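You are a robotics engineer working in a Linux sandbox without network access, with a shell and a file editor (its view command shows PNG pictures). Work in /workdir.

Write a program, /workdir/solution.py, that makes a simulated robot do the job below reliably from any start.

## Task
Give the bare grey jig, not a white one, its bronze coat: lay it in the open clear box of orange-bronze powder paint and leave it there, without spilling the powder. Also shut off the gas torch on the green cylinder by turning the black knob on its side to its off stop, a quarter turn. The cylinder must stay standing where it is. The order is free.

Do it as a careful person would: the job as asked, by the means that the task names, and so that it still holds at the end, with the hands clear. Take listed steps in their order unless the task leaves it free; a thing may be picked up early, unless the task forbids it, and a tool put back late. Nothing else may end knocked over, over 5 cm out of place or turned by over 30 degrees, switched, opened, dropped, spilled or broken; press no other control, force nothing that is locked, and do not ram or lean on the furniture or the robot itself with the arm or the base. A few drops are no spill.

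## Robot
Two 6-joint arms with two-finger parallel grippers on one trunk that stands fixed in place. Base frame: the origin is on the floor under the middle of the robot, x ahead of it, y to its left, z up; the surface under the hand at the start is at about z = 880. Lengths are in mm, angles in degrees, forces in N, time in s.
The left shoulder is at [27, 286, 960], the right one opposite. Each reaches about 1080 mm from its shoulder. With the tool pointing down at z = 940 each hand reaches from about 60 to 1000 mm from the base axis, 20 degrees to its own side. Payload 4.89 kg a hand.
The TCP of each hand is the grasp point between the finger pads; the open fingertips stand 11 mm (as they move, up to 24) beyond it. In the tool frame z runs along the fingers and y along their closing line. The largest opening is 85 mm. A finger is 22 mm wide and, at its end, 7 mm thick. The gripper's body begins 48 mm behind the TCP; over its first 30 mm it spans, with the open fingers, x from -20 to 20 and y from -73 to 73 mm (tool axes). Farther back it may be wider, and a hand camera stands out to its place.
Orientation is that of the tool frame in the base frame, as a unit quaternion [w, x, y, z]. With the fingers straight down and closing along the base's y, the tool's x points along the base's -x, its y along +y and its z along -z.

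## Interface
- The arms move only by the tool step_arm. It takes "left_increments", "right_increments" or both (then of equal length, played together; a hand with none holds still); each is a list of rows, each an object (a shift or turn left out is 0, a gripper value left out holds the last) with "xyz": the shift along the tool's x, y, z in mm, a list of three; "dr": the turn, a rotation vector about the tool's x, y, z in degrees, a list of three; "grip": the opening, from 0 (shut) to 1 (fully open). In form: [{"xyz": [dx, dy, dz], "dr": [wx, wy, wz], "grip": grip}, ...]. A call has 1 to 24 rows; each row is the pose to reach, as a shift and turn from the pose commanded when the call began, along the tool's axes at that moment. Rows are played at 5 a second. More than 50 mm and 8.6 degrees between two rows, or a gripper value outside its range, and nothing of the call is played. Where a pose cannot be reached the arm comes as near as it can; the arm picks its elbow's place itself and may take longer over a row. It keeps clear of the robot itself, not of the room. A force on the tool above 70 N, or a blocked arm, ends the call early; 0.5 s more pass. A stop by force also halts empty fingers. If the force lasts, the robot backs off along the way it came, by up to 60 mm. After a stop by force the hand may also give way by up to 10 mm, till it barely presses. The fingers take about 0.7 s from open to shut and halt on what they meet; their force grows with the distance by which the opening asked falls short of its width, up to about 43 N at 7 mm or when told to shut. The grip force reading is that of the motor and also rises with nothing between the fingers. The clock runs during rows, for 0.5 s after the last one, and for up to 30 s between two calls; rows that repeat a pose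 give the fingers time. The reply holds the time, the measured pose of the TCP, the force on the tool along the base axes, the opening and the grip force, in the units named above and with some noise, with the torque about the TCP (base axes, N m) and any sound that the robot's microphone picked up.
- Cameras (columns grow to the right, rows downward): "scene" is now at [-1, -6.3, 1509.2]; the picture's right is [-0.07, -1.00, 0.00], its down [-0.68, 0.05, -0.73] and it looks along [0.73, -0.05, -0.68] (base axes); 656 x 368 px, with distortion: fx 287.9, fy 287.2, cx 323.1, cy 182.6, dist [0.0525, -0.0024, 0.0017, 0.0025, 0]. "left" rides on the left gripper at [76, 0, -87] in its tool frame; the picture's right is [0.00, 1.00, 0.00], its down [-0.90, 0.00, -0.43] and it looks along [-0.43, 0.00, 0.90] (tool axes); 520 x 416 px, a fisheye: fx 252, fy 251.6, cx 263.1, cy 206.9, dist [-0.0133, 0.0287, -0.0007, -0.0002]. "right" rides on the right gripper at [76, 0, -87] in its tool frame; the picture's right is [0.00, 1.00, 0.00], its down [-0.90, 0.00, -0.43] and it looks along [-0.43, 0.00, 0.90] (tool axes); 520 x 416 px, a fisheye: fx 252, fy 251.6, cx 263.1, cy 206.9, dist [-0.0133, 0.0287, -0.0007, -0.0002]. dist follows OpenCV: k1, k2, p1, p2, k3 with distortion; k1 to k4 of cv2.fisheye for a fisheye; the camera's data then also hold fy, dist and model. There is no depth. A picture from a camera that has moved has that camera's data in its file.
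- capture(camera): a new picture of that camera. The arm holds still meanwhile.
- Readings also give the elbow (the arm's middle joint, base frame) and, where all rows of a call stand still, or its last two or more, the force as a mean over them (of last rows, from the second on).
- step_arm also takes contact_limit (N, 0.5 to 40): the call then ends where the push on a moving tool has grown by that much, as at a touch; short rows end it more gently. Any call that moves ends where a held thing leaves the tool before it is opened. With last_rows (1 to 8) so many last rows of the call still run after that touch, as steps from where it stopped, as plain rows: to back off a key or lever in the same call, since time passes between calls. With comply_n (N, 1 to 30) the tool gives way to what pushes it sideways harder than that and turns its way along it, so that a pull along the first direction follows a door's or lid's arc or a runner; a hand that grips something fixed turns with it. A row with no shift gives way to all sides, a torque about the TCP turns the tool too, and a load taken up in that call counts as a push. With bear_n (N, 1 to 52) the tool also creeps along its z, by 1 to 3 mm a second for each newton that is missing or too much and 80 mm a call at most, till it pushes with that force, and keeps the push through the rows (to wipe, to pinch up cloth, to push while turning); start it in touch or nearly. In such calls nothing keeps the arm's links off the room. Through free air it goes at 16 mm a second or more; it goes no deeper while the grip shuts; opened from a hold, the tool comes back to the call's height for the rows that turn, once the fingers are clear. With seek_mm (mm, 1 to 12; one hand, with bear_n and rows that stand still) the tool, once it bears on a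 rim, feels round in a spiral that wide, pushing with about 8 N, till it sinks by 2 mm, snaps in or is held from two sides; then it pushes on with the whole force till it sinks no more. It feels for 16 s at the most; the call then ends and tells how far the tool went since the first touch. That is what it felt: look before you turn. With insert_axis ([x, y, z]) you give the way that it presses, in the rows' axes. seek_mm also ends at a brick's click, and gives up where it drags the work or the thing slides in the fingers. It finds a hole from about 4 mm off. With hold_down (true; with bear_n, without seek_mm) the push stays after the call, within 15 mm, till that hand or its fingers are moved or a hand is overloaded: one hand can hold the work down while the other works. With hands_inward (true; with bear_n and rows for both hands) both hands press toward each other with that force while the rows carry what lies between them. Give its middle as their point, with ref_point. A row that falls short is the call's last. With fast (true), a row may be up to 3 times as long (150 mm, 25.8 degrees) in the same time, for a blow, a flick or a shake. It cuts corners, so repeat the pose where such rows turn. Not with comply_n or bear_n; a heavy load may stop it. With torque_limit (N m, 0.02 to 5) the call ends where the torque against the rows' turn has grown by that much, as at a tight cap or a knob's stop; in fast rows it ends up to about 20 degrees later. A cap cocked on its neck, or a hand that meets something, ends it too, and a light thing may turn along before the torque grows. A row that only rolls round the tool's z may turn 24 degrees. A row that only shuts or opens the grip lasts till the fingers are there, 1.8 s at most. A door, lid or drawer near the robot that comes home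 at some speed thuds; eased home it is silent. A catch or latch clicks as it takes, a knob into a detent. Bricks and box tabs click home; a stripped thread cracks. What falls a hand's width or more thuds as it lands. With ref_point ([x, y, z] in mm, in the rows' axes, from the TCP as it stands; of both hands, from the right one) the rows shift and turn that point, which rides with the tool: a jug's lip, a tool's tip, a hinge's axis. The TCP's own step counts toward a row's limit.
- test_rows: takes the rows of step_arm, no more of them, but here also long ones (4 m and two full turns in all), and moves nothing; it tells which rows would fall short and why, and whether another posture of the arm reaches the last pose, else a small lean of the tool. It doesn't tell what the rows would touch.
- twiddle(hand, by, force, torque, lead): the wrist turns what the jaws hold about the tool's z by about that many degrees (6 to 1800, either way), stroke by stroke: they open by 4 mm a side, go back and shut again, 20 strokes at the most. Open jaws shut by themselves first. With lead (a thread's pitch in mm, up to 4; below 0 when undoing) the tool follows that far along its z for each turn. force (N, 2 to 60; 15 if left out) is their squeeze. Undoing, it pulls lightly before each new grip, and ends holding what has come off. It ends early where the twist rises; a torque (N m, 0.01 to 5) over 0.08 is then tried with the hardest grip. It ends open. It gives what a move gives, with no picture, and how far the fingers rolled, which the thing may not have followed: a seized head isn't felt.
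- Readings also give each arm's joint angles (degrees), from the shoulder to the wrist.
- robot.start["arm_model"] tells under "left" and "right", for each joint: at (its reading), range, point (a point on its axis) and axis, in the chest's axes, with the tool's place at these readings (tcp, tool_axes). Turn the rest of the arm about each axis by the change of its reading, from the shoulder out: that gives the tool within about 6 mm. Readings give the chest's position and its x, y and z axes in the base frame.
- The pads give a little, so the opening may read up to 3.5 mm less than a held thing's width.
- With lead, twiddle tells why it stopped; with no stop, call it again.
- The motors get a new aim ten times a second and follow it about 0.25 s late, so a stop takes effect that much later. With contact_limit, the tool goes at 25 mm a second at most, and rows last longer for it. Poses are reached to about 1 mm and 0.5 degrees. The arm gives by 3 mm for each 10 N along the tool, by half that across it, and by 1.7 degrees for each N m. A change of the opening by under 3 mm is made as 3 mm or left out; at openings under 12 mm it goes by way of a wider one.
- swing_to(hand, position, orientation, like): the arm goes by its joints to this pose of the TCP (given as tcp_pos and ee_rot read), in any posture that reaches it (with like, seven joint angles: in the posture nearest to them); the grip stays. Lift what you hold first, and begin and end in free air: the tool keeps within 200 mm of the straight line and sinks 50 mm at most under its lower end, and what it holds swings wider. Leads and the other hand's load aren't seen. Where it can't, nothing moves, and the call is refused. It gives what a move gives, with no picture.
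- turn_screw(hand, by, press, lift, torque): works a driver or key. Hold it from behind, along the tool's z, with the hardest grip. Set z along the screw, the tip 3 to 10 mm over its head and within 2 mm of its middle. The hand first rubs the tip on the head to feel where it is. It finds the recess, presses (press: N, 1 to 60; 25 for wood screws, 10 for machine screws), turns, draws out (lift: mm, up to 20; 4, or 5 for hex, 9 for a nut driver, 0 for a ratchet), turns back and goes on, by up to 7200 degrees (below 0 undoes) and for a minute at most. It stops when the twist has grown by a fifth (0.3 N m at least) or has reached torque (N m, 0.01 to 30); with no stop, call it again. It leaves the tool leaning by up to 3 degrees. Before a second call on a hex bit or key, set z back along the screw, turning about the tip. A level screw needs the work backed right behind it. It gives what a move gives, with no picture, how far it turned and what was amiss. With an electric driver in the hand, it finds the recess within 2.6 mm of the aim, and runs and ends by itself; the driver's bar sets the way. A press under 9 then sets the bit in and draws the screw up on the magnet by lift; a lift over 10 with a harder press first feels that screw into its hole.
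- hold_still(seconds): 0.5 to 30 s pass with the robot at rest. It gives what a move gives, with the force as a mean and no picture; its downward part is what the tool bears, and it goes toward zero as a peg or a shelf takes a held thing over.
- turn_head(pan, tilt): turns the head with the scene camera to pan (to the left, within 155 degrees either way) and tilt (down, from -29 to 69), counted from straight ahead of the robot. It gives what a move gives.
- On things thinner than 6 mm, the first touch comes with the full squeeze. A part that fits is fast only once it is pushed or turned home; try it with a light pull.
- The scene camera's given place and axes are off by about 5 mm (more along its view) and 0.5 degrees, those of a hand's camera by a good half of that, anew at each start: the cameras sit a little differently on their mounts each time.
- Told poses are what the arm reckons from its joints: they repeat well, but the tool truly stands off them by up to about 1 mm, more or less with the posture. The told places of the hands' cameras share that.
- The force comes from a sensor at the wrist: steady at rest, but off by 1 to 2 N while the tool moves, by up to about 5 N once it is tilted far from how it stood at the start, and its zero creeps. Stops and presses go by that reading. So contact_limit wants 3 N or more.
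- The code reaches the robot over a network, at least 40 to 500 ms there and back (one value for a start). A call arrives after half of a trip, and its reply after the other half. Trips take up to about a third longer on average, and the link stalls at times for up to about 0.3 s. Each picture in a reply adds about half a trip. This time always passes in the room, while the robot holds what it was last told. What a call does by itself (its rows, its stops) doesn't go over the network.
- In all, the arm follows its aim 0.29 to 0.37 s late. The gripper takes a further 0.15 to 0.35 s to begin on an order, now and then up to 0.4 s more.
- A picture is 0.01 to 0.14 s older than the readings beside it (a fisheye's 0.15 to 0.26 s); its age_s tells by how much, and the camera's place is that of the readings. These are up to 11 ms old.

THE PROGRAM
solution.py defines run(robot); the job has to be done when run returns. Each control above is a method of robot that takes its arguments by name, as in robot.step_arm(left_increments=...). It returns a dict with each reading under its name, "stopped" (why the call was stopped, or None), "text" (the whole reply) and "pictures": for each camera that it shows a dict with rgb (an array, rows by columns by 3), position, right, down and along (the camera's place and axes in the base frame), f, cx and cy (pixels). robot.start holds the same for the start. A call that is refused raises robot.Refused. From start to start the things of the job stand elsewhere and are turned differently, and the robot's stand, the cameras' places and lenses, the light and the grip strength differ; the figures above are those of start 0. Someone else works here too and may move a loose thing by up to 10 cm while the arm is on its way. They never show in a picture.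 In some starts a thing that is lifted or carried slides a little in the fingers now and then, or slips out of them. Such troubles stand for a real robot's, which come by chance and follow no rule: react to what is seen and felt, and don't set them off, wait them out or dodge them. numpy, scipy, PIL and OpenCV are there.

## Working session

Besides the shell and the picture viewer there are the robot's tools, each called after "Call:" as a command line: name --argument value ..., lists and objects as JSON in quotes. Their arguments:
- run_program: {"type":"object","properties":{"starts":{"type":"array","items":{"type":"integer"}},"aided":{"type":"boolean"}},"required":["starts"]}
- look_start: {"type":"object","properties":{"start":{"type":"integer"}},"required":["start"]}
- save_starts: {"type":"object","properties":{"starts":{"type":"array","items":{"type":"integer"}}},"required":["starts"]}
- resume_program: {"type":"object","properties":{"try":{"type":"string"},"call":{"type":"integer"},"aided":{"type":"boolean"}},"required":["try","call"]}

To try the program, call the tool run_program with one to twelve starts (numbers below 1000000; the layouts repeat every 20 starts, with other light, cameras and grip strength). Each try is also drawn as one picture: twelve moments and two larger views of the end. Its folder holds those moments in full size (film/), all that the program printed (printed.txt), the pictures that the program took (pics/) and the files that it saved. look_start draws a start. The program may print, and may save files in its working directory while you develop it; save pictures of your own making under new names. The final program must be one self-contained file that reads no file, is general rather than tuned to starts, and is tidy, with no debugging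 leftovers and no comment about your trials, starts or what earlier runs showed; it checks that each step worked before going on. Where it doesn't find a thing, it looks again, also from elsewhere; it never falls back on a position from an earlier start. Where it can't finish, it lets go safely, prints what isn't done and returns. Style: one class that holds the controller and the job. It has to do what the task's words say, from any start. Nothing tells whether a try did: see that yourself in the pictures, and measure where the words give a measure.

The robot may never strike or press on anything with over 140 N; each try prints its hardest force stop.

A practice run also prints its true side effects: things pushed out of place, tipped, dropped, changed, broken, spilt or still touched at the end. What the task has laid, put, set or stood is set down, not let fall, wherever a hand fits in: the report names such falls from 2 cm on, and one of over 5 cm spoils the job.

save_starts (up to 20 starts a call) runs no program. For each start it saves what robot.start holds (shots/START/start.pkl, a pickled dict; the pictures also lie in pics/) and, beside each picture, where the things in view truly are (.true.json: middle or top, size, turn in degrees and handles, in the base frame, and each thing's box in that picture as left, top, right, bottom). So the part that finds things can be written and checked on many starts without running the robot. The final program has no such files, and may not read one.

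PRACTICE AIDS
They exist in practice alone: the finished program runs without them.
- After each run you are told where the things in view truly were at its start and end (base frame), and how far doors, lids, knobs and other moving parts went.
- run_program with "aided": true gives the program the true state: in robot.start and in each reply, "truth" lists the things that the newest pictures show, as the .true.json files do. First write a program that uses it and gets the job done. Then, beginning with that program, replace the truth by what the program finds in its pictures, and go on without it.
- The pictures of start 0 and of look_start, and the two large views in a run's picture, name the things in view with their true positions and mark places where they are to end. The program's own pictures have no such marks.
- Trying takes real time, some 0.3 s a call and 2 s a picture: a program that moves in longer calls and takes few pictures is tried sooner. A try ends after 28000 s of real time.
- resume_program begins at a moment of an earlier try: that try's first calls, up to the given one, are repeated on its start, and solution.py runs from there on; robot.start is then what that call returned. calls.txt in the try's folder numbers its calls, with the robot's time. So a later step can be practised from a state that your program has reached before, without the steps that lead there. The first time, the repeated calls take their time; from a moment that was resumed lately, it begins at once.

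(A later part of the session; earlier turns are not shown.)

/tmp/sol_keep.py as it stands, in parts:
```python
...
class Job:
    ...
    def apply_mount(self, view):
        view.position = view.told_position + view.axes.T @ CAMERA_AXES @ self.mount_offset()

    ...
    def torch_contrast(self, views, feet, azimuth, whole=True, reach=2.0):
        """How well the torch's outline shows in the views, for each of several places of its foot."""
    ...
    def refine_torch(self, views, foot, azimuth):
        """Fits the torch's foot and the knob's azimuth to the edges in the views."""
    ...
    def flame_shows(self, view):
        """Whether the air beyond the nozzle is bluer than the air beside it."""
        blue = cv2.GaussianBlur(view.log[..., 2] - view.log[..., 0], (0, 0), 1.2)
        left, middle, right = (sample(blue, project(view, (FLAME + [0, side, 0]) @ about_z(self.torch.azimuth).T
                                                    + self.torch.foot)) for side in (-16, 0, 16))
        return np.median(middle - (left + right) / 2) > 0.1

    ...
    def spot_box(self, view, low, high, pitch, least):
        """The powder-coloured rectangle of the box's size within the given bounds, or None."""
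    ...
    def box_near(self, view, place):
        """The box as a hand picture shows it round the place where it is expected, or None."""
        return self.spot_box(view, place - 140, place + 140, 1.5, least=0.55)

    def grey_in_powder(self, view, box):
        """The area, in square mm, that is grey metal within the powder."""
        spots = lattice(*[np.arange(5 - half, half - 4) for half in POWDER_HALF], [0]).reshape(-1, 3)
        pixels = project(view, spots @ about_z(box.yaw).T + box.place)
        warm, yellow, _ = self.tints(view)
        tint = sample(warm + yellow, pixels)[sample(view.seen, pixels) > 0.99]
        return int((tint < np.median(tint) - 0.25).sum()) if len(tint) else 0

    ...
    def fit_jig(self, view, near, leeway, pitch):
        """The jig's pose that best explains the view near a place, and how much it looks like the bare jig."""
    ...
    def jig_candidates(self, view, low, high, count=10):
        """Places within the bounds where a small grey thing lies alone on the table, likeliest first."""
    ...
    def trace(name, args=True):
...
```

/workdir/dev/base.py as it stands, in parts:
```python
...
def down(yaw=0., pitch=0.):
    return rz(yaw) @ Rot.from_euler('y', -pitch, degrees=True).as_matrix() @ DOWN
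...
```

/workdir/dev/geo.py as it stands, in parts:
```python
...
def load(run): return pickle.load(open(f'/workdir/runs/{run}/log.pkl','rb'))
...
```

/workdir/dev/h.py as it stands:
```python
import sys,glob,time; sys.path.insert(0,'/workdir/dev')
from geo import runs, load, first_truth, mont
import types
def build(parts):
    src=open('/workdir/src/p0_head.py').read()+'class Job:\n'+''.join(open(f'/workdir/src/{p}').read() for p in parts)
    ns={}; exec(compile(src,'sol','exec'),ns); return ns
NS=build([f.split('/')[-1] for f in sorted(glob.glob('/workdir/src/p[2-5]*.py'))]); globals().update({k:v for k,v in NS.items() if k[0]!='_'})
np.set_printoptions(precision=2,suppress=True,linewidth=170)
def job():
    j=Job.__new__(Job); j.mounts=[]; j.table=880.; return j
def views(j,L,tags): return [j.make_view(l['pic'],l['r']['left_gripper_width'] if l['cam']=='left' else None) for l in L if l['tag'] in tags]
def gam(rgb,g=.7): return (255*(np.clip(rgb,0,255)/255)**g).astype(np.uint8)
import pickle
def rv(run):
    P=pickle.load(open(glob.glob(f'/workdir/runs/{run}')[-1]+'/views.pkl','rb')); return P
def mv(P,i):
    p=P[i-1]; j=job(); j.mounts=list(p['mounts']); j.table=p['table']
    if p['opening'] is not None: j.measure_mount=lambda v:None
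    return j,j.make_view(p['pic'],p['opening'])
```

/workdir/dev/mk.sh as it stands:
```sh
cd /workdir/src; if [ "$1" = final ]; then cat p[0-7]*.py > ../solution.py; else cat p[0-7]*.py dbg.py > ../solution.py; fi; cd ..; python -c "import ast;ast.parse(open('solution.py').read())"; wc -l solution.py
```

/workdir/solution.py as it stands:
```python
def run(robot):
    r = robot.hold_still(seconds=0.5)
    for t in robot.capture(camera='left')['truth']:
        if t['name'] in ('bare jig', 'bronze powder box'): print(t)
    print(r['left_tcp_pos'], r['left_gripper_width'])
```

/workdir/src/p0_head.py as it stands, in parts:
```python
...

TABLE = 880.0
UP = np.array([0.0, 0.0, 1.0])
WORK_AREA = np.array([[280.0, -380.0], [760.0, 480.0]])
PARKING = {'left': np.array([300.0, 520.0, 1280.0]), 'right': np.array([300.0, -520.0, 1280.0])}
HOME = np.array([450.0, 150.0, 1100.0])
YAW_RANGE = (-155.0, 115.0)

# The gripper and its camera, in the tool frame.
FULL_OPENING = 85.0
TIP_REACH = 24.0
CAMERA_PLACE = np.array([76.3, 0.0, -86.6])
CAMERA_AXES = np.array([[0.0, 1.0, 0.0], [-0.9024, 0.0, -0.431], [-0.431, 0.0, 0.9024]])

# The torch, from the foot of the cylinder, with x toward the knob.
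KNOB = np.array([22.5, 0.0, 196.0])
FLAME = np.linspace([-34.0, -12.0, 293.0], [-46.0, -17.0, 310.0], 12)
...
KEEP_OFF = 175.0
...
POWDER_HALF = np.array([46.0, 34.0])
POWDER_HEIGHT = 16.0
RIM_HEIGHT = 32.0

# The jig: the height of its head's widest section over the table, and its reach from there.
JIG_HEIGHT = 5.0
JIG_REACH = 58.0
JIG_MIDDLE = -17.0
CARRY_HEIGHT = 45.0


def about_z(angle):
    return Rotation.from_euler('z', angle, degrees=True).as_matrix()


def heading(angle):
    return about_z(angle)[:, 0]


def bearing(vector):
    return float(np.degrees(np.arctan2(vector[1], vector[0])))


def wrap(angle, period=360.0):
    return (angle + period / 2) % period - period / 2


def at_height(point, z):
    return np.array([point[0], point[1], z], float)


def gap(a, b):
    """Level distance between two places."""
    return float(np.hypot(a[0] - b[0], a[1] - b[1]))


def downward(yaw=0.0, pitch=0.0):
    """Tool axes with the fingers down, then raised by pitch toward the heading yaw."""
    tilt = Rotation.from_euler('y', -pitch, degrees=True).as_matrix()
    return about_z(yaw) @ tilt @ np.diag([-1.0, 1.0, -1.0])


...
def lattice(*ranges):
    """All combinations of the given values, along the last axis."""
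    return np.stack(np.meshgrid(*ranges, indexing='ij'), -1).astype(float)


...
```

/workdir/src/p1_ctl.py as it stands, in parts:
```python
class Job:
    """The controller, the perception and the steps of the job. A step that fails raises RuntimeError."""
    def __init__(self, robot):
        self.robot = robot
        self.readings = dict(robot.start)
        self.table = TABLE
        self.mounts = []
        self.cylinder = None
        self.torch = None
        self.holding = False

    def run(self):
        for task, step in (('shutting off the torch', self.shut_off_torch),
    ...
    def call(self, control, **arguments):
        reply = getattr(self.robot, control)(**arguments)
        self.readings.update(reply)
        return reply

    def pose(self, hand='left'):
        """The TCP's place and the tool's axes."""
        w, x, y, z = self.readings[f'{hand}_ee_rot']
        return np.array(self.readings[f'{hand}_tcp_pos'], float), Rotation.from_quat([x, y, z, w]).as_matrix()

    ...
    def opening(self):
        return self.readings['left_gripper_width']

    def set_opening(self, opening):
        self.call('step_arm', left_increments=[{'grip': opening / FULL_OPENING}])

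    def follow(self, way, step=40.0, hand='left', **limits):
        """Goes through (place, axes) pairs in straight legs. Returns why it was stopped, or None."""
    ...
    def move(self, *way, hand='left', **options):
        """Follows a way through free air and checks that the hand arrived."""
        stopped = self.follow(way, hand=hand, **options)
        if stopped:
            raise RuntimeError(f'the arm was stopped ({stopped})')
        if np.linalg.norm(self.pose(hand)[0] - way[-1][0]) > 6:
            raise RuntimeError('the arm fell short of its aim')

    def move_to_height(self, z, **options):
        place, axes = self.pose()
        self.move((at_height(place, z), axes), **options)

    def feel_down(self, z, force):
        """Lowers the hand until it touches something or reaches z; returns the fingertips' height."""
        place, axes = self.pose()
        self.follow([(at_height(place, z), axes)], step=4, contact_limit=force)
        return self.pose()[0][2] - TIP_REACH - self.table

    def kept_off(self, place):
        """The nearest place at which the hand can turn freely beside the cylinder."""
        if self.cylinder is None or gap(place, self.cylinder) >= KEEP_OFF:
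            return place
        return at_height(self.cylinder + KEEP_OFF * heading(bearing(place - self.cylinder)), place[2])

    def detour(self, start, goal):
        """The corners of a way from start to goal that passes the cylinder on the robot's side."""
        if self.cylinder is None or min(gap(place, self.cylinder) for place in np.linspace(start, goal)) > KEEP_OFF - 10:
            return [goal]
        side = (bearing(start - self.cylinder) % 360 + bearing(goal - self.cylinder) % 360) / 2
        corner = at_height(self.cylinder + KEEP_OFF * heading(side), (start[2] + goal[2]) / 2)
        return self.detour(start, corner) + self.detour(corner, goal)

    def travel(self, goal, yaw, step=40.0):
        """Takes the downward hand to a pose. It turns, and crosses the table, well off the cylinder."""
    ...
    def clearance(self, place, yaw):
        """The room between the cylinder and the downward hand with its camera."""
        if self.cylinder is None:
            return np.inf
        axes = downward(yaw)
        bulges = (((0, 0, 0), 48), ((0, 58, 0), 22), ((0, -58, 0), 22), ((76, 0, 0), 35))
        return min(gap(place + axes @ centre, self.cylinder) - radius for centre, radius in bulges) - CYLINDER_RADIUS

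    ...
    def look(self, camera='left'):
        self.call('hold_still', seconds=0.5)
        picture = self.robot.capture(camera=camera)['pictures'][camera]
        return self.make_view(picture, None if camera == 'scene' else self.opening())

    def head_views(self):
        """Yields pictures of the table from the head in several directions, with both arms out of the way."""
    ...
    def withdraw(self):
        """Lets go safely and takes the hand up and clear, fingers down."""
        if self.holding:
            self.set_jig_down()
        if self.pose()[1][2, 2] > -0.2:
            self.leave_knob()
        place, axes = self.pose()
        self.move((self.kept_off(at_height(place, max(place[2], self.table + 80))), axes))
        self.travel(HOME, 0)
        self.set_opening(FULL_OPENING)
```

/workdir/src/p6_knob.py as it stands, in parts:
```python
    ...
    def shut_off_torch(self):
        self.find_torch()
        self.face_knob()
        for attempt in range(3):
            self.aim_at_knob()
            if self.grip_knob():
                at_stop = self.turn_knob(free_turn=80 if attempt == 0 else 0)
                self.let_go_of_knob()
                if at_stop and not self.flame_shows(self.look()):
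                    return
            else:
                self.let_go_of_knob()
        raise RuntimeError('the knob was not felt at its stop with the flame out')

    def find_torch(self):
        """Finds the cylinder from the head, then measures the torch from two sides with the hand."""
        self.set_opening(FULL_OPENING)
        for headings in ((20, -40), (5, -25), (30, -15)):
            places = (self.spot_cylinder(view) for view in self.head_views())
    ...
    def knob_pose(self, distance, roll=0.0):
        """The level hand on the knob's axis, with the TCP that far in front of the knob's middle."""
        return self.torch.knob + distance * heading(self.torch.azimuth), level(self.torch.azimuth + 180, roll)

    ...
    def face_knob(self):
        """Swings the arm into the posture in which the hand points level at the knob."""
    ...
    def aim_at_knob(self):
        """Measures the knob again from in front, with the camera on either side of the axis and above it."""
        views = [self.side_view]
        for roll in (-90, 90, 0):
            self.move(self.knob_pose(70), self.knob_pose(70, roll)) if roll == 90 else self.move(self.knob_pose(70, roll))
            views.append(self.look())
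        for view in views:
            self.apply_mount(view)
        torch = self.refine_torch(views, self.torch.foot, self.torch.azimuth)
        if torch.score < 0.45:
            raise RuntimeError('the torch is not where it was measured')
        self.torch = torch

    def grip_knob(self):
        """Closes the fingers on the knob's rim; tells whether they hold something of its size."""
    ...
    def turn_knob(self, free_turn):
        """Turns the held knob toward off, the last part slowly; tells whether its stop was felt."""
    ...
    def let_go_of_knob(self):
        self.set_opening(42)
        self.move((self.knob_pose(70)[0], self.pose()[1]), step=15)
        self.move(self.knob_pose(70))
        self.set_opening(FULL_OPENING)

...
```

View /workdir/runs/010_start127/film.png

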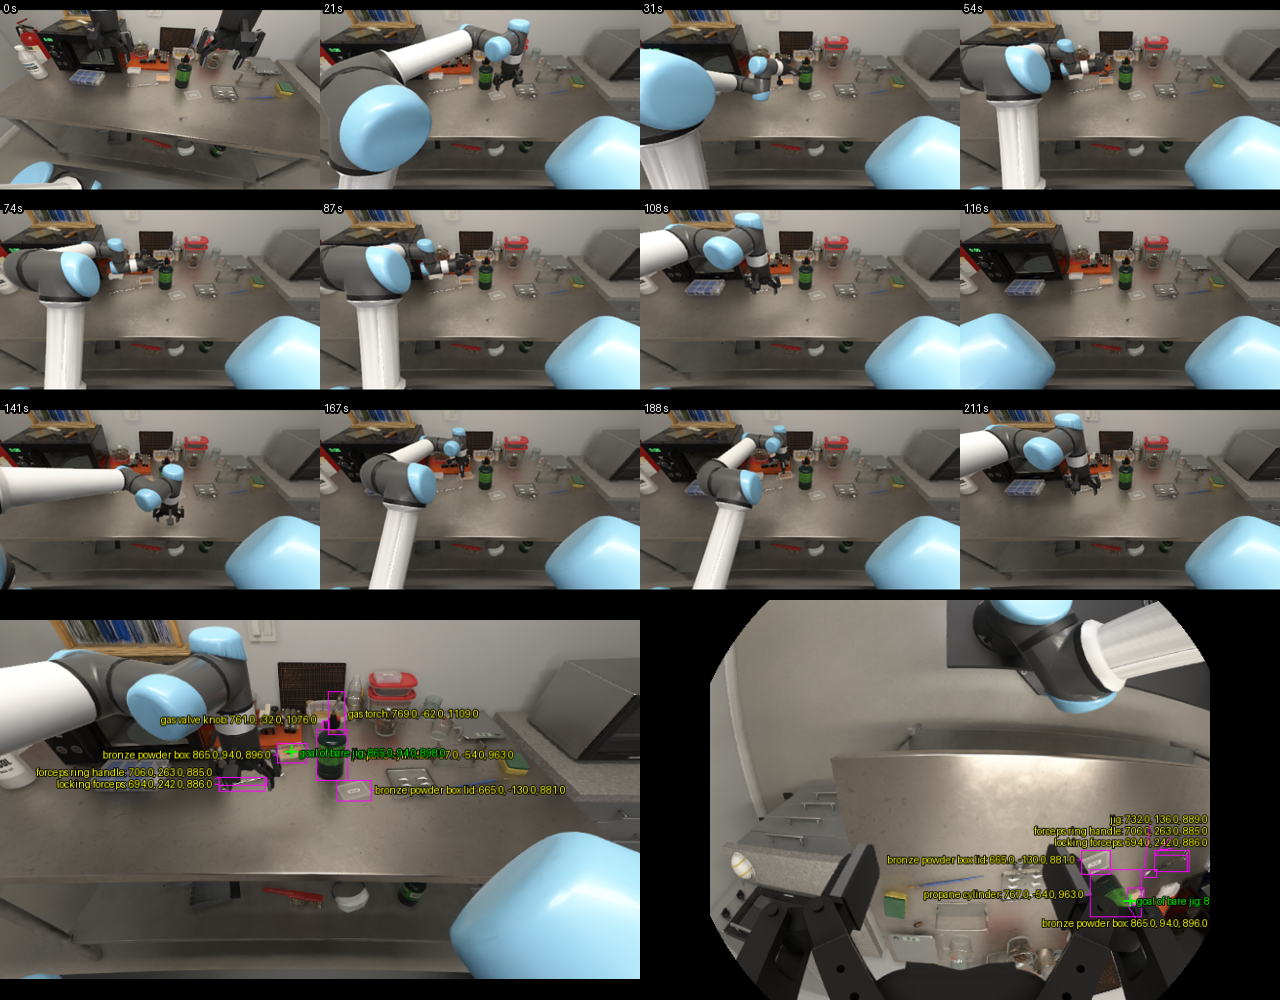

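```bash
cd /workdir; cp -r src dev/src_v010; python - <<'E'
import re
def sub(path, old, new, n=1):
    s=open(path).read(); assert s.count(old)>=1, (path, old); 
    if n==1: assert s.count(old)==1, (path, old, s.count(old))
    open(path,'w').write(s.replace(old,new))

sub('src/p0_head.py', '''TABLE = 880.0
UP = np.array([0.0, 0.0, 1.0])
WORK_AREA = np.array([[280.0, -380.0], [760.0, 480.0]])
PARKING = {'left': np.array([300.0, 520.0, 1280.0]), 'right': np.array([300.0, -520.0, 1280.0])}
HOME = np.array([450.0, 150.0, 1100.0])
YAW_RANGE = (-155.0, 115.0)
''','''UP = np.array([0.0, 0.0, 1.0])

# The table's rough height, and the corners of the part of it that is searched for the jig.
TABLE = 880.0
WORK_AREA = np.array([[280.0, -380.0], [760.0, 480.0]])

# The robot: where its hands are out of the head's view, and how far the left one can turn fingers down.
SHOULDER = np.array([27.0, 286.0, 960.0])
PARKING = {'left': np.array([300.0, 520.0, 1280.0]), 'right': np.array([300.0, -520.0, 1280.0])}
HOME = np.array([450.0, 150.0, 1100.0])
YAW_RANGE = (-155.0, 115.0)
''')
sub('src/p0_head.py', '''# The torch, from the foot of the cylinder, with x toward the knob.
''','''# The torch, from the foot of the cylinder, with x toward the knob. The hand turns freely beyond KEEP_OFF.
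''')
sub('src/p0_head.py', '''# The jig: the height of its head's widest section over the table, and its reach from there.
JIG_HEIGHT = 5.0
JIG_REACH = 58.0
JIG_MIDDLE = -17.0
CARRY_HEIGHT = 45.0
''','''# The jig: the height of its head's widest section over the table, and its reach and middle from there.
JIG_HEIGHT = 5.0
JIG_REACH = 58.0
JIG_MIDDLE = -17.0
''')
sub('src/p1_ctl.py','''        self.torch = None
        self.holding = False
''','''        self.torch = None
        self.side_view = None
        self.held = None
''')
sub('src/p1_ctl.py','''        if self.holding:
''','''        if self.held:
''')
sub('src/p1_ctl.py','''        if self.cylinder is None or min(gap(place, self.cylinder) for place in np.linspace(start, goal)) > KEEP_OFF - 10:
            return [goal]
''','''        if self.cylinder is None or all(gap(place, self.cylinder) > KEEP_OFF - 10 for place in np.linspace(start, goal)):
            return [goal]
''')
E
cat > src/p7_coat.py <<'E'
    # ---- Coating the jig ----

    def coat_jig(self):
        box, last_seen = self.find_box(), None
        for _ in range(8):
            jig = self.find_jig(last_seen)
            if jig is None:
                if self.jig_lies_in(box):
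                    return
                raise RuntimeError('the bare jig was not found')
            last_seen = jig.place
            try:
                if not self.pick_jig(jig):
                    continue
                if not self.lay_jig(box):
                    self.set_jig_down()
                    box = self.find_box()
                    continue
            except RuntimeError:
                if not self.held or self.grips_jig():
                    raise
                print('The jig slipped out of the fingers; looking for it.')
                self.held = None
            last_seen = self.pose()[0]
            if gap(last_seen, box.place) < 120 and self.jig_lies_in(box):
                return
        raise RuntimeError('the jig could not be brought to the box')

    def look_down_on(self, place, height):
        """A hand picture of a place on the table, slanting from the robot's side, fingers open."""
        short = 60 - 0.1 * height
        yaw = max((0, -30, 30, -60, 60), key=lambda turn: min(self.clearance(place - short * heading(turn), turn), 40))
        offset = (place - short * heading(yaw) - SHOULDER)[:2]
        offset *= min(1.0, (940 - height / 2) / np.linalg.norm(offset))
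        self.travel(self.kept_off(at_height(SHOULDER[:2] + offset, self.table + height)), yaw)
        if self.opening() < FULL_OPENING - 2:
            self.set_opening(FULL_OPENING)
        return self.look()

    def box_guesses(self):
        """Yields what looks like the box, or None, first from the head and then from high up with the hand."""
        for view in self.head_views():
            yield self.spot_box(view, (350, -500), (1000, 550), 3.0, least=0.25)
        for y in (100, 300, -100):
            view = self.look_down_on(np.array([600.0, y, 0.0]), 300)
            yield self.spot_box(view, (400, y - 250), (950, y + 250), 2.0, least=0.4)

    def find_box(self):
        """Checks each guess, and measures the box, from above with the hand."""
        for guess in self.box_guesses():
            box = guess and self.box_near(self.look_down_on(guess.place, 150), guess.place)
            if box:
                return box
        raise RuntimeError('the box of bronze powder was not found')

    def jig_lies_in(self, box):
        """Looks into the box, if need be twice, for the jig's grey head."""
        for height in (110, 170):
            view = self.look_down_on(box.place, height)
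            seen = self.box_near(view, box.place)
            if seen and self.grey_in_powder(view, seen) >= 15:
                return True
        return False

    def find_jig(self, last_seen):
        """Searches where the jig was last seen, then the whole table, and checks each find from close by."""
        searches = [] if last_seen is None else [(last_seen, 140, last_seen - 150, last_seen + 150)]
        for x, y in ((530, 110), (530, -120), (530, 330), (390, 0), (390, 250), (390, -220), (660, 200)):
            searches.append((np.array([x, y, 0.0]), 180, *WORK_AREA))
        rejected = []
        for place, height, low, high in searches:
            view = self.look_down_on(place, height)
            fits = [self.fit_jig(view, spot, 16, 1.0) for spot in self.jig_candidates(view, low, high)]
            for fit in sorted(fits, key=lambda fit: fit.whiteness - fit.score):
                if fit.head < 0.45 or fit.hook < 0.25 or fit.whiteness > 0.35:
                    continue
                if any(gap(fit.place, other) < 20 for other in rejected):
                    continue
                jig = self.fit_jig(self.look_down_on(fit.place, 80), fit.place, 25, 0.6)
                if jig.whiteness < 0.18 and jig.head > 0.5 and jig.score > (0.9 if jig.spread < 42 else 1.15):
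                    return jig
                rejected.append(fit.place)
        return None

    def tips_at(self, height):
        """The TCP's z at which the nearly shut fingers, pointing down, end that high over the table."""
        return self.table + TIP_REACH + height

    @staticmethod
    def reachable_yaws(yaw, spacing):
        return [turn for turn in yaw + np.arange(-360, 361, spacing) if YAW_RANGE[0] <= turn <= YAW_RANGE[1]]

    def grips_jig(self):
        self.call('hold_still', seconds=0.5)
        return 4 < self.opening() < 24

    def pick_jig(self, jig):
        """Takes the jig by the widest part of its head, after a last look; tells whether it is held."""
        self.set_opening(36)
        for _ in range(4):
            yaw = max(self.reachable_yaws(jig.yaw, 180), key=lambda turn: (
                10 * min(self.clearance(jig.place, turn), 30) - abs(turn) - abs(turn - self.yaw()) / 4))
            if self.clearance(jig.place, yaw) < 5:
                raise RuntimeError('the jig lies too close to the cylinder')
            self.travel(at_height(jig.place, self.tips_at(40)), yaw)
            aimed, jig = jig, self.fit_jig(self.look(), jig.place, 25, 0.6)
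            if jig.score < 0.65:
                return False
            if gap(jig.place, aimed.place) < 6 and abs(wrap(jig.yaw - aimed.yaw)) < 12:
                break
        else:
            return False
        yaw += wrap(jig.yaw - yaw, 180)
        middle = jig.place + about_z(jig.yaw) @ [-1.5, -2.0 * np.sign(jig.roll), 0]
        self.move((at_height(middle, self.tips_at(22)), downward(yaw)))
        if self.feel_down(-7, force=4) < 3:
            self.move_to_height(self.pose()[0][2] + 1.7)
            self.set_opening(0)
            if self.grips_jig():
                nose = 1 if abs(wrap(jig.yaw - yaw)) < 90 else -1
                self.held = SimpleNamespace(place=middle, yaw=yaw, nose=nose, width=self.opening())
                self.lift_jig()
                return True
        self.let_go(36)
        return False

    def carry_z(self):
        """The TCP's z for carrying: just clear of the box's rim, so that the jig cannot fall far.

        A jig that is held on its side can flip upright in the fingers, and may then hang hook down.
        """
        if abs(self.opening() - self.held.width) > 3:
            return self.tips_at(RIM_HEIGHT + 42)
        return self.tips_at(RIM_HEIGHT + (25 if self.held.width > 14 else 15))

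    def lift_jig(self):
        """Checks the grip and goes to the height for carrying."""
        if not self.grips_jig():
            raise RuntimeError('the jig is no longer in the fingers')
        if abs(self.pose()[0][2] - self.carry_z()) > 2:
            self.move_to_height(self.carry_z(), step=10)

    def let_go(self, opening):
        """Opens the fingers that far and draws them up."""
        self.set_opening(opening)
        self.held = None
        self.move_to_height(self.tips_at(60), step=10)

    def short_of(self, box):
        """A place where the carried jig is just clear of the box, on the hand's side and off the cylinder."""
        place = self.pose()[0]
        for _ in range(3):
            place = self.kept_off(box.place + 125 * heading(bearing(place - box.place)))
        return at_height(place, self.carry_z())

    def poses_over(self, box):
        """The places to see the box from and to centre the held jig in it, and a yaw off the cylinder for both."""
        reach = -JIG_MIDDLE * self.held.nose
        outline = np.vstack([lattice([-27, 27], [-8, 8], [0]).reshape(-1, 3),
                             lattice([reach - 11, reach + 11], [-20, 20], [0]).reshape(-1, 3)])

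        def places(yaw):
            return [at_height(box.place + ahead * heading(yaw), self.carry_z()) for ahead in (20, reach)]

        def room(yaw):
            return min(self.clearance(place, yaw) for place in places(yaw))

        def merit(yaw):
            margin = (POWDER_HALF - abs(outline @ about_z(yaw - box.yaw).T)[:, :2]).min()
            return 3 * min(room(yaw), 20) + 2 * margin - (abs(yaw) + abs(yaw - self.yaw()) / 2) / 30
        best = max(self.reachable_yaws(box.yaw, 10), key=merit)
        if room(best) < 5:
            raise RuntimeError('the box stands too close to the cylinder')
        return *places(best), best

    def lay_jig(self, box):
        """Carries the jig to the box, measures that anew, and lets go in the powder; tells whether it did."""
        self.travel(self.short_of(box), self.poses_over(box)[2], step=25)
        for _ in range(4):
            self.lift_jig()
            lookout, _, yaw = self.poses_over(box)
            self.travel(lookout, yaw, step=25)
            self.lift_jig()
            seen = self.box_near(self.look(), box.place)
            if seen is None:
                return False
            settled = gap(seen.place, box.place) < 8 and abs(wrap(seen.yaw - box.yaw, 180)) < 10
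            box.place, box.yaw = seen.place, seen.yaw
            if settled:
                self.travel(*self.poses_over(box)[1:], step=15)
                if self.feel_down(2, force=3) > POWDER_HEIGHT + 2:
                    return False
                self.let_go(max(22, self.opening() + 7))
                return True
        return False

    def set_jig_down(self):
        """Lays the held jig back on the table where it was taken from."""
        self.lift_jig()
        self.travel(at_height(self.held.place, self.carry_z()), self.held.yaw, step=25)
        self.feel_down(-5, force=4)
        self.let_go(36)


def run(robot):
    Job(robot).run()
E
python - <<'E'
def sub(path, old, new):
    s=open(path).read(); assert s.count(old)==1, (path, old, s.count(old))
    open(path,'w').write(s.replace(old,new))
import os; os.chdir('/workdir')
sub('src/p1_ctl.py','''    def feel_down(self, z, force):
        """Lowers the hand until it touches something or reaches z; returns the fingertips' height."""
        place, axes = self.pose()
        self.follow([(at_height(place, z), axes)], step=4, contact_limit=force)
        return self.pose()[0][2] - TIP_REACH - self.table
''','''    def tips_at(self, height):
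        """The TCP's z at which the nearly shut fingers, pointing down, end that high over the table."""
        return self.table + TIP_REACH + height

    def feel_down(self, height, force):
        """Lowers the fingertips to that height or to a touch; returns the height that they reached."""
        place, axes = self.pose()
        self.follow([(at_height(place, self.tips_at(height)), axes)], step=4, contact_limit=force)
        return self.pose()[0][2] - self.tips_at(0)
''')
sub('src/p7_coat.py','''    def tips_at(self, height):
        """The TCP's z at which the nearly shut fingers, pointing down, end that high over the table."""
        return self.table + TIP_REACH + height

''','')
sub('src/p6_knob.py','''        self.find_torch()
        self.face_knob()
        for attempt in range(3):
            self.aim_at_knob()
            if self.grip_knob():
                at_stop = self.turn_knob(free_turn=80 if attempt == 0 else 0)
                self.let_go_of_knob()
                if at_stop and not self.flame_shows(self.look()):
                    return
            else:
                self.let_go_of_knob()
        raise RuntimeError('the knob was not felt at its stop with the flame out')
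''','''        self.find_torch()
        self.face_knob()
        free_turn = 80
        for _ in range(4):
            if not self.aim_at_knob():
                self.withdraw()
                self.find_torch()
                self.face_knob()
                continue
            at_stop = False
            if self.grip_knob():
                at_stop, free_turn = self.turn_knob(free_turn), 0
            self.let_go_of_knob()
            if at_stop and not self.flame_shows(self.look()):
                return
        raise RuntimeError('the knob was not felt at its stop with the flame out')
''')
sub('src/p6_knob.py','''        """Measures the knob again from in front, with the camera on either side of the axis and above it."""
        views = [self.side_view]
        for roll in (-90, 90, 0):
            self.move(self.knob_pose(70), self.knob_pose(70, roll)) if roll == 90 else self.move(self.knob_pose(70, roll))
            views.append(self.look())
        for view in views:
            self.apply_mount(view)
        torch = self.refine_torch(views, self.torch.foot, self.torch.azimuth)
        if torch.score < 0.45:
            raise RuntimeError('the torch is not where it was measured')
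        self.torch = torch
''','''        """Measures the knob with the camera on either side of its axis and above; tells whether it is still there."""
        views = []
        for rolls in ([-90], [0, 90], [0]):
            self.move(*[self.knob_pose(70, roll) for roll in rolls])
            views.append(self.look())
        for view in (self.side_view, *views):
            self.apply_mount(view)
        torch = self.refine_torch([self.side_view, *views], self.torch.foot, self.torch.azimuth)
        if self.torch_contrast(views, torch.foot[None], torch.azimuth)[0] < 0.4:
            return False
        self.torch = torch
        return True
''')
E
grep -h refine_torch runs/0{09,10}_*/trace.txt | cut -c1-170 | awk 'NR%2==0'; cat dev/t_torch.py | head -40
```

```text
27 t59.6 p6 refine_torch  -> {foot=[767.0, -154.9, 879.6] azimuth=103.94 knob=[761.6, -133.1, 1075.6] score=0.64} w 85.1
27 t60.3 p6 refine_torch  -> {foot=[716.8, -54.4, 880.4] azimuth=103.91 knob=[711.4, -32.6, 1076.4] score=0.64} w 85.1
27 t53.7 p6 refine_torch  -> {foot=[767.6, -55.4, 881.0] azimuth=103.67 knob=[762.2, -33.6, 1077.0] score=0.62} w 85.1
27 t58.0 p6 refine_torch  -> {foot=[766.0, -155.4, 880.2] azimuth=103.95 knob=[760.5, -133.6, 1076.2] score=0.61} w 85.3
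27 t59.4 p6 refine_torch  -> {foot=[817.1, -55.3, 879.3] azimuth=103.76 knob=[811.7, -33.5, 1075.3] score=0.60} w 85.3
27 t56.2 p6 refine_torch  -> {foot=[717.2, -154.9, 880.1] azimuth=104.51 knob=[711.6, -133.1, 1076.1] score=0.59} w 85.2
27 t63.8 p6 refine_torch  -> {foot=[716.3, -53.9, 879.9] azimuth=103.28 knob=[711.1, -32.0, 1075.9] score=0.59} w 85.3
15 t29.4 p3 refine_torch  -> {foot=[765.8, -154.6, 879.3] azimuth=105.03 knob=[760.0, -132.9, 1075.3] score=0.82} w 85.2
15 t28.7 p3 refine_torch  -> {foot=[765.8, -54.9, 880.6] azimuth=104.36 knob=[760.2, -33.1, 1076.6] score=0.81} w 85.2
15 t30.5 p3 refine_torch  -> {foot=[766.9, -53.9, 880.0] azimuth=104.28 knob=[761.4, -32.1, 1076.0] score=0.81} w 85.3
15 t34.7 p3 refine_torch  -> {foot=[716.4, -53.1, 879.1] azimuth=105.72 knob=[710.3, -31.4, 1075.1] score=0.80} w 85.3
15 t30.5 p3 refine_torch  -> {foot=[767.0, -53.9, 879.9] azimuth=104.54 knob=[761.3, -32.1, 1075.9] score=0.81} w 85.3
15 t31.5 p3 refine_torch  -> {foot=[765.6, -153.6, 879.2] azimuth=104.85 knob=[759.9, -131.9, 1075.2] score=0.80} w 85.2
15 t29.4 p3 refine_torch  -> {foot=[765.8, -103.9, 880.6] azimuth=103.80 knob=[760.5, -82.1, 1076.6] score=0.82} w 85.2
15 t30.6 p3 refine_torch  -> {foot=[766.6, -54.3, 879.6] azimuth=105.19 knob=[760.7, -32.6, 1075.6] score=0.78} w 85.1
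15 t35.0 p3 refine_torch  -> {foot=[766.1, -55.1, 879.4] azimuth=104.49 knob=[760.5, -33.3, 1075.4] score=0.82} w 85.2
15 t31.6 p3 refine_torch  -> {foot=[766.8, -105.0, 879.8] azimuth=103.65 knob=[761.5, -83.2, 1075.8] score=0.81} w 85.1
15 t32.0 p3 refine_torch  -> {foot=[766.6, -54.3, 879.8] azimuth=104.47 knob=[761.0, -32.6, 1075.8] score=0.80} w 85.1
from h import *
rng=np.random.default_rng(0); ims=[]
for run in runs():
    L=load(run); T=first_truth(L); j=job(); views(j,L,['start','survey'])
    S=views(j,L,['side']); F=views(j,L,['face'])
    K=np.array(T['gas valve knob']['centre']); C=np.array(T['propane cylinder']['centre']); C[2]=880
    t=time.time(); r=j.fit_torch([S[0],S[2]],C+rng.uniform(-22,22,3)*[1,1,0]); t=time.time()-t
    sc=j.dbg; alt=sc[abs(wrap(np.arange(0,360,8)-r.azimuth))>30].max()
    for v in S+F: j.apply_mount(v)
    r2=j.refine_torch([S[0],S[2]]+F,r.foot,r.azimuth); r3=j.refine_torch(F,r.foot,r.azimuth)
    print(run,r.knob-K,'%.1f %.2f alt %.2f/%.2f'%(r.azimuth,r.score,alt,sc.max()),r2.knob-K,'%.1f %.2f'%(r2.azimuth,r2.score),r3.knob-K,'%.1f %.2f t%.1f'%(r3.azimuth,r3.score,t))
    if len(ims)<10:
      for v in [S[0],S[2]]+F:
        p,n=j.torch_rim(v,r2.foot,r2.azimuth); uv=project(v,p@about_z(r2.azimuth).T+r2.foot); c=project(v,r2.foot+[0,0,200]).astype(int)-95
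        im=cv2.resize(gam(v.rgb)[c[1]:c[1]+190,c[0]:c[0]+190],None,fx=2,fy=2,interpolation=cv2.INTER_CUBIC)
        for q in (uv-c+.5)*2-.5: cv2.circle(im,tuple(int(round(x)) for x in q),0,(0,255,0))
        ims.append(im)
mont(ims,'/workdir/pics/a.png',5,1)
```

```bash
cd /workdir; cat > dev/t_face.py <<'E'
from h import *
import re
for d in sorted(glob.glob('/workdir/runs/0[01][09]_*')):
    P=pickle.load(open(d+'/views.pkl','rb'))
    L=[l for l in open(d+'/trace.txt') if 'refine_torch' in l]
    n=int(re.search(r' p(\d+) ',L[1]).group(1))
    foot=np.array(eval(re.search(r'foot=(\[.*?\])',L[1]).group(1))); az=float(re.search(r'azimuth=(\S+)',L[1]).group(1))
    V=[mv(P,i)[1] for i in (n-2,n-1,n)]; j,_=mv(P,n)
    for v in V: j.apply_mount(v)
    S=mv(P,n-4)[1]; j.apply_mount(S)
    sc=j.torch_contrast(V,foot[None],az)[0]
    bad=[]
    for sh in ([6,0,0],[0,8,0],[20,10,0],[-30,30,0]):
        f=foot+sh; S2=SimpleNamespace(**vars(S)); S2.position=S.position+sh
        r=j.refine_torch([S2]+V,f,az); bad.append((round(j.torch_contrast(V,r.foot[None],r.azimuth)[0],2),round(np.linalg.norm(r.foot-foot),1)))
    print(d[-12:],round(sc,2),[(float(a),float(b)) for a,b in bad])
E
python dev/t_face.py
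```

```text
009_start101 0.62 [(0.6600000262260437, 1.5), (0.3400000035762787, 8.0), (0.019999999552965164, 22.7), (0.07000000029802322, 43.6)]
009_start104 0.61 [(0.6399999856948853, 1.7), (0.3199999928474426, 7.7), (-0.029999999329447746, 25.0), (0.019999999552965164, 42.8)]
009_start105 0.6 [(0.6299999952316284, 1.6), (0.3499999940395355, 7.9), (-0.03999999910593033, 23.8), (0.009999999776482582, 43.1)]
009_start106 0.62 [(0.6399999856948853, 1.0), (0.33000001311302185, 7.8), (0.07000000029802322, 20.5), (0.029999999329447746, 43.1)]
009_start109 0.59 [(0.6200000047683716, 1.8), (0.3400000035762787, 8.0), (-0.029999999329447746, 23.5), (0.10000000149011612, 43.3)]
009_start111 0.6 [(0.6200000047683716, 1.2), (0.3499999940395355, 8.0), (-0.03999999910593033, 25.7), (0.019999999552965164, 43.8)]
009_start112 0.58 [(0.6100000143051147, 1.8), (0.3100000023841858, 8.5), (0.05000000074505806, 19.2), (0.03999999910593033, 43.2)]
009_start113 0.63 [(0.6499999761581421, 1.3), (0.36000001430511475, 7.5), (-0.009999999776482582, 23.1), (0.05000000074505806, 42.9)]
009_start114 0.65 [(0.6299999952316284, 1.3), (0.46000000834465027, 5.2), (0.029999999329447746, 21.5), (0.05000000074505806, 41.5)]
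009_start116 0.59 [(0.6499999761581421, 1.6), (0.3100000023841858, 8.0), (-0.009999999776482582, 24.3), (0.019999999552965164, 43.3)]
010_start112 0.57 [(0.6000000238418579, 1.7), (0.3100000023841858, 8.6), (0.05000000074505806, 19.3), (0.03999999910593033, 43.4)]
010_start116 0.6 [(0.6499999761581421, 1.5), (0.28999999165534973, 8.2), (0.009999999776482582, 22.7), (0.05999999865889549, 43.3)]
010_start121 0.62 [(0.6600000262260437, 1.6), (0.36000001430511475, 8.3), (0.0, 22.6), (0.05000000074505806, 43.2)]
010_start122 0.62 [(0.6499999761581421, 1.6), (0.3199999928474426, 7.8), (-0.019999999552965164, 26.0), (0.05999999865889549, 42.9)]
010_start123 0.6 [(0.6399999856948853, 1.8), (0.30000001192092896, 8.2), (0.029999999329447746, 21.5), (0.05999999865889549, 43.3)]
010_start127 0.61 [(0.6399999856948853, 1.5), (0.33000001311302185, 8.0), (-0.009999999776482582, 24.0), (0.03999999910593033, 43.1)]
010_start128 0.61 [(0.6299999952316284, 1.7), (0.33000001311302185, 7.8), (-0.019999999552965164, 24.6), (0.05000000074505806, 43.1)]
010_start134 0.61 [(0.6499999761581421, 1.8), (0.33000001311302185, 7.8), (-0.03999999910593033, 24.0), (0.009999999776482582, 42.7)]
```

```bash
cd /workdir; sed -i 's/torch.azimuth)\[0\] < 0.4:/torch.azimuth)[0] < 0.45:/' src/p6_knob.py; sh dev/mk.sh; python -m pyflakes solution.py 2>&1 | head
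```

```text
983 solution.py
python3.13: No module named pyflakes
```

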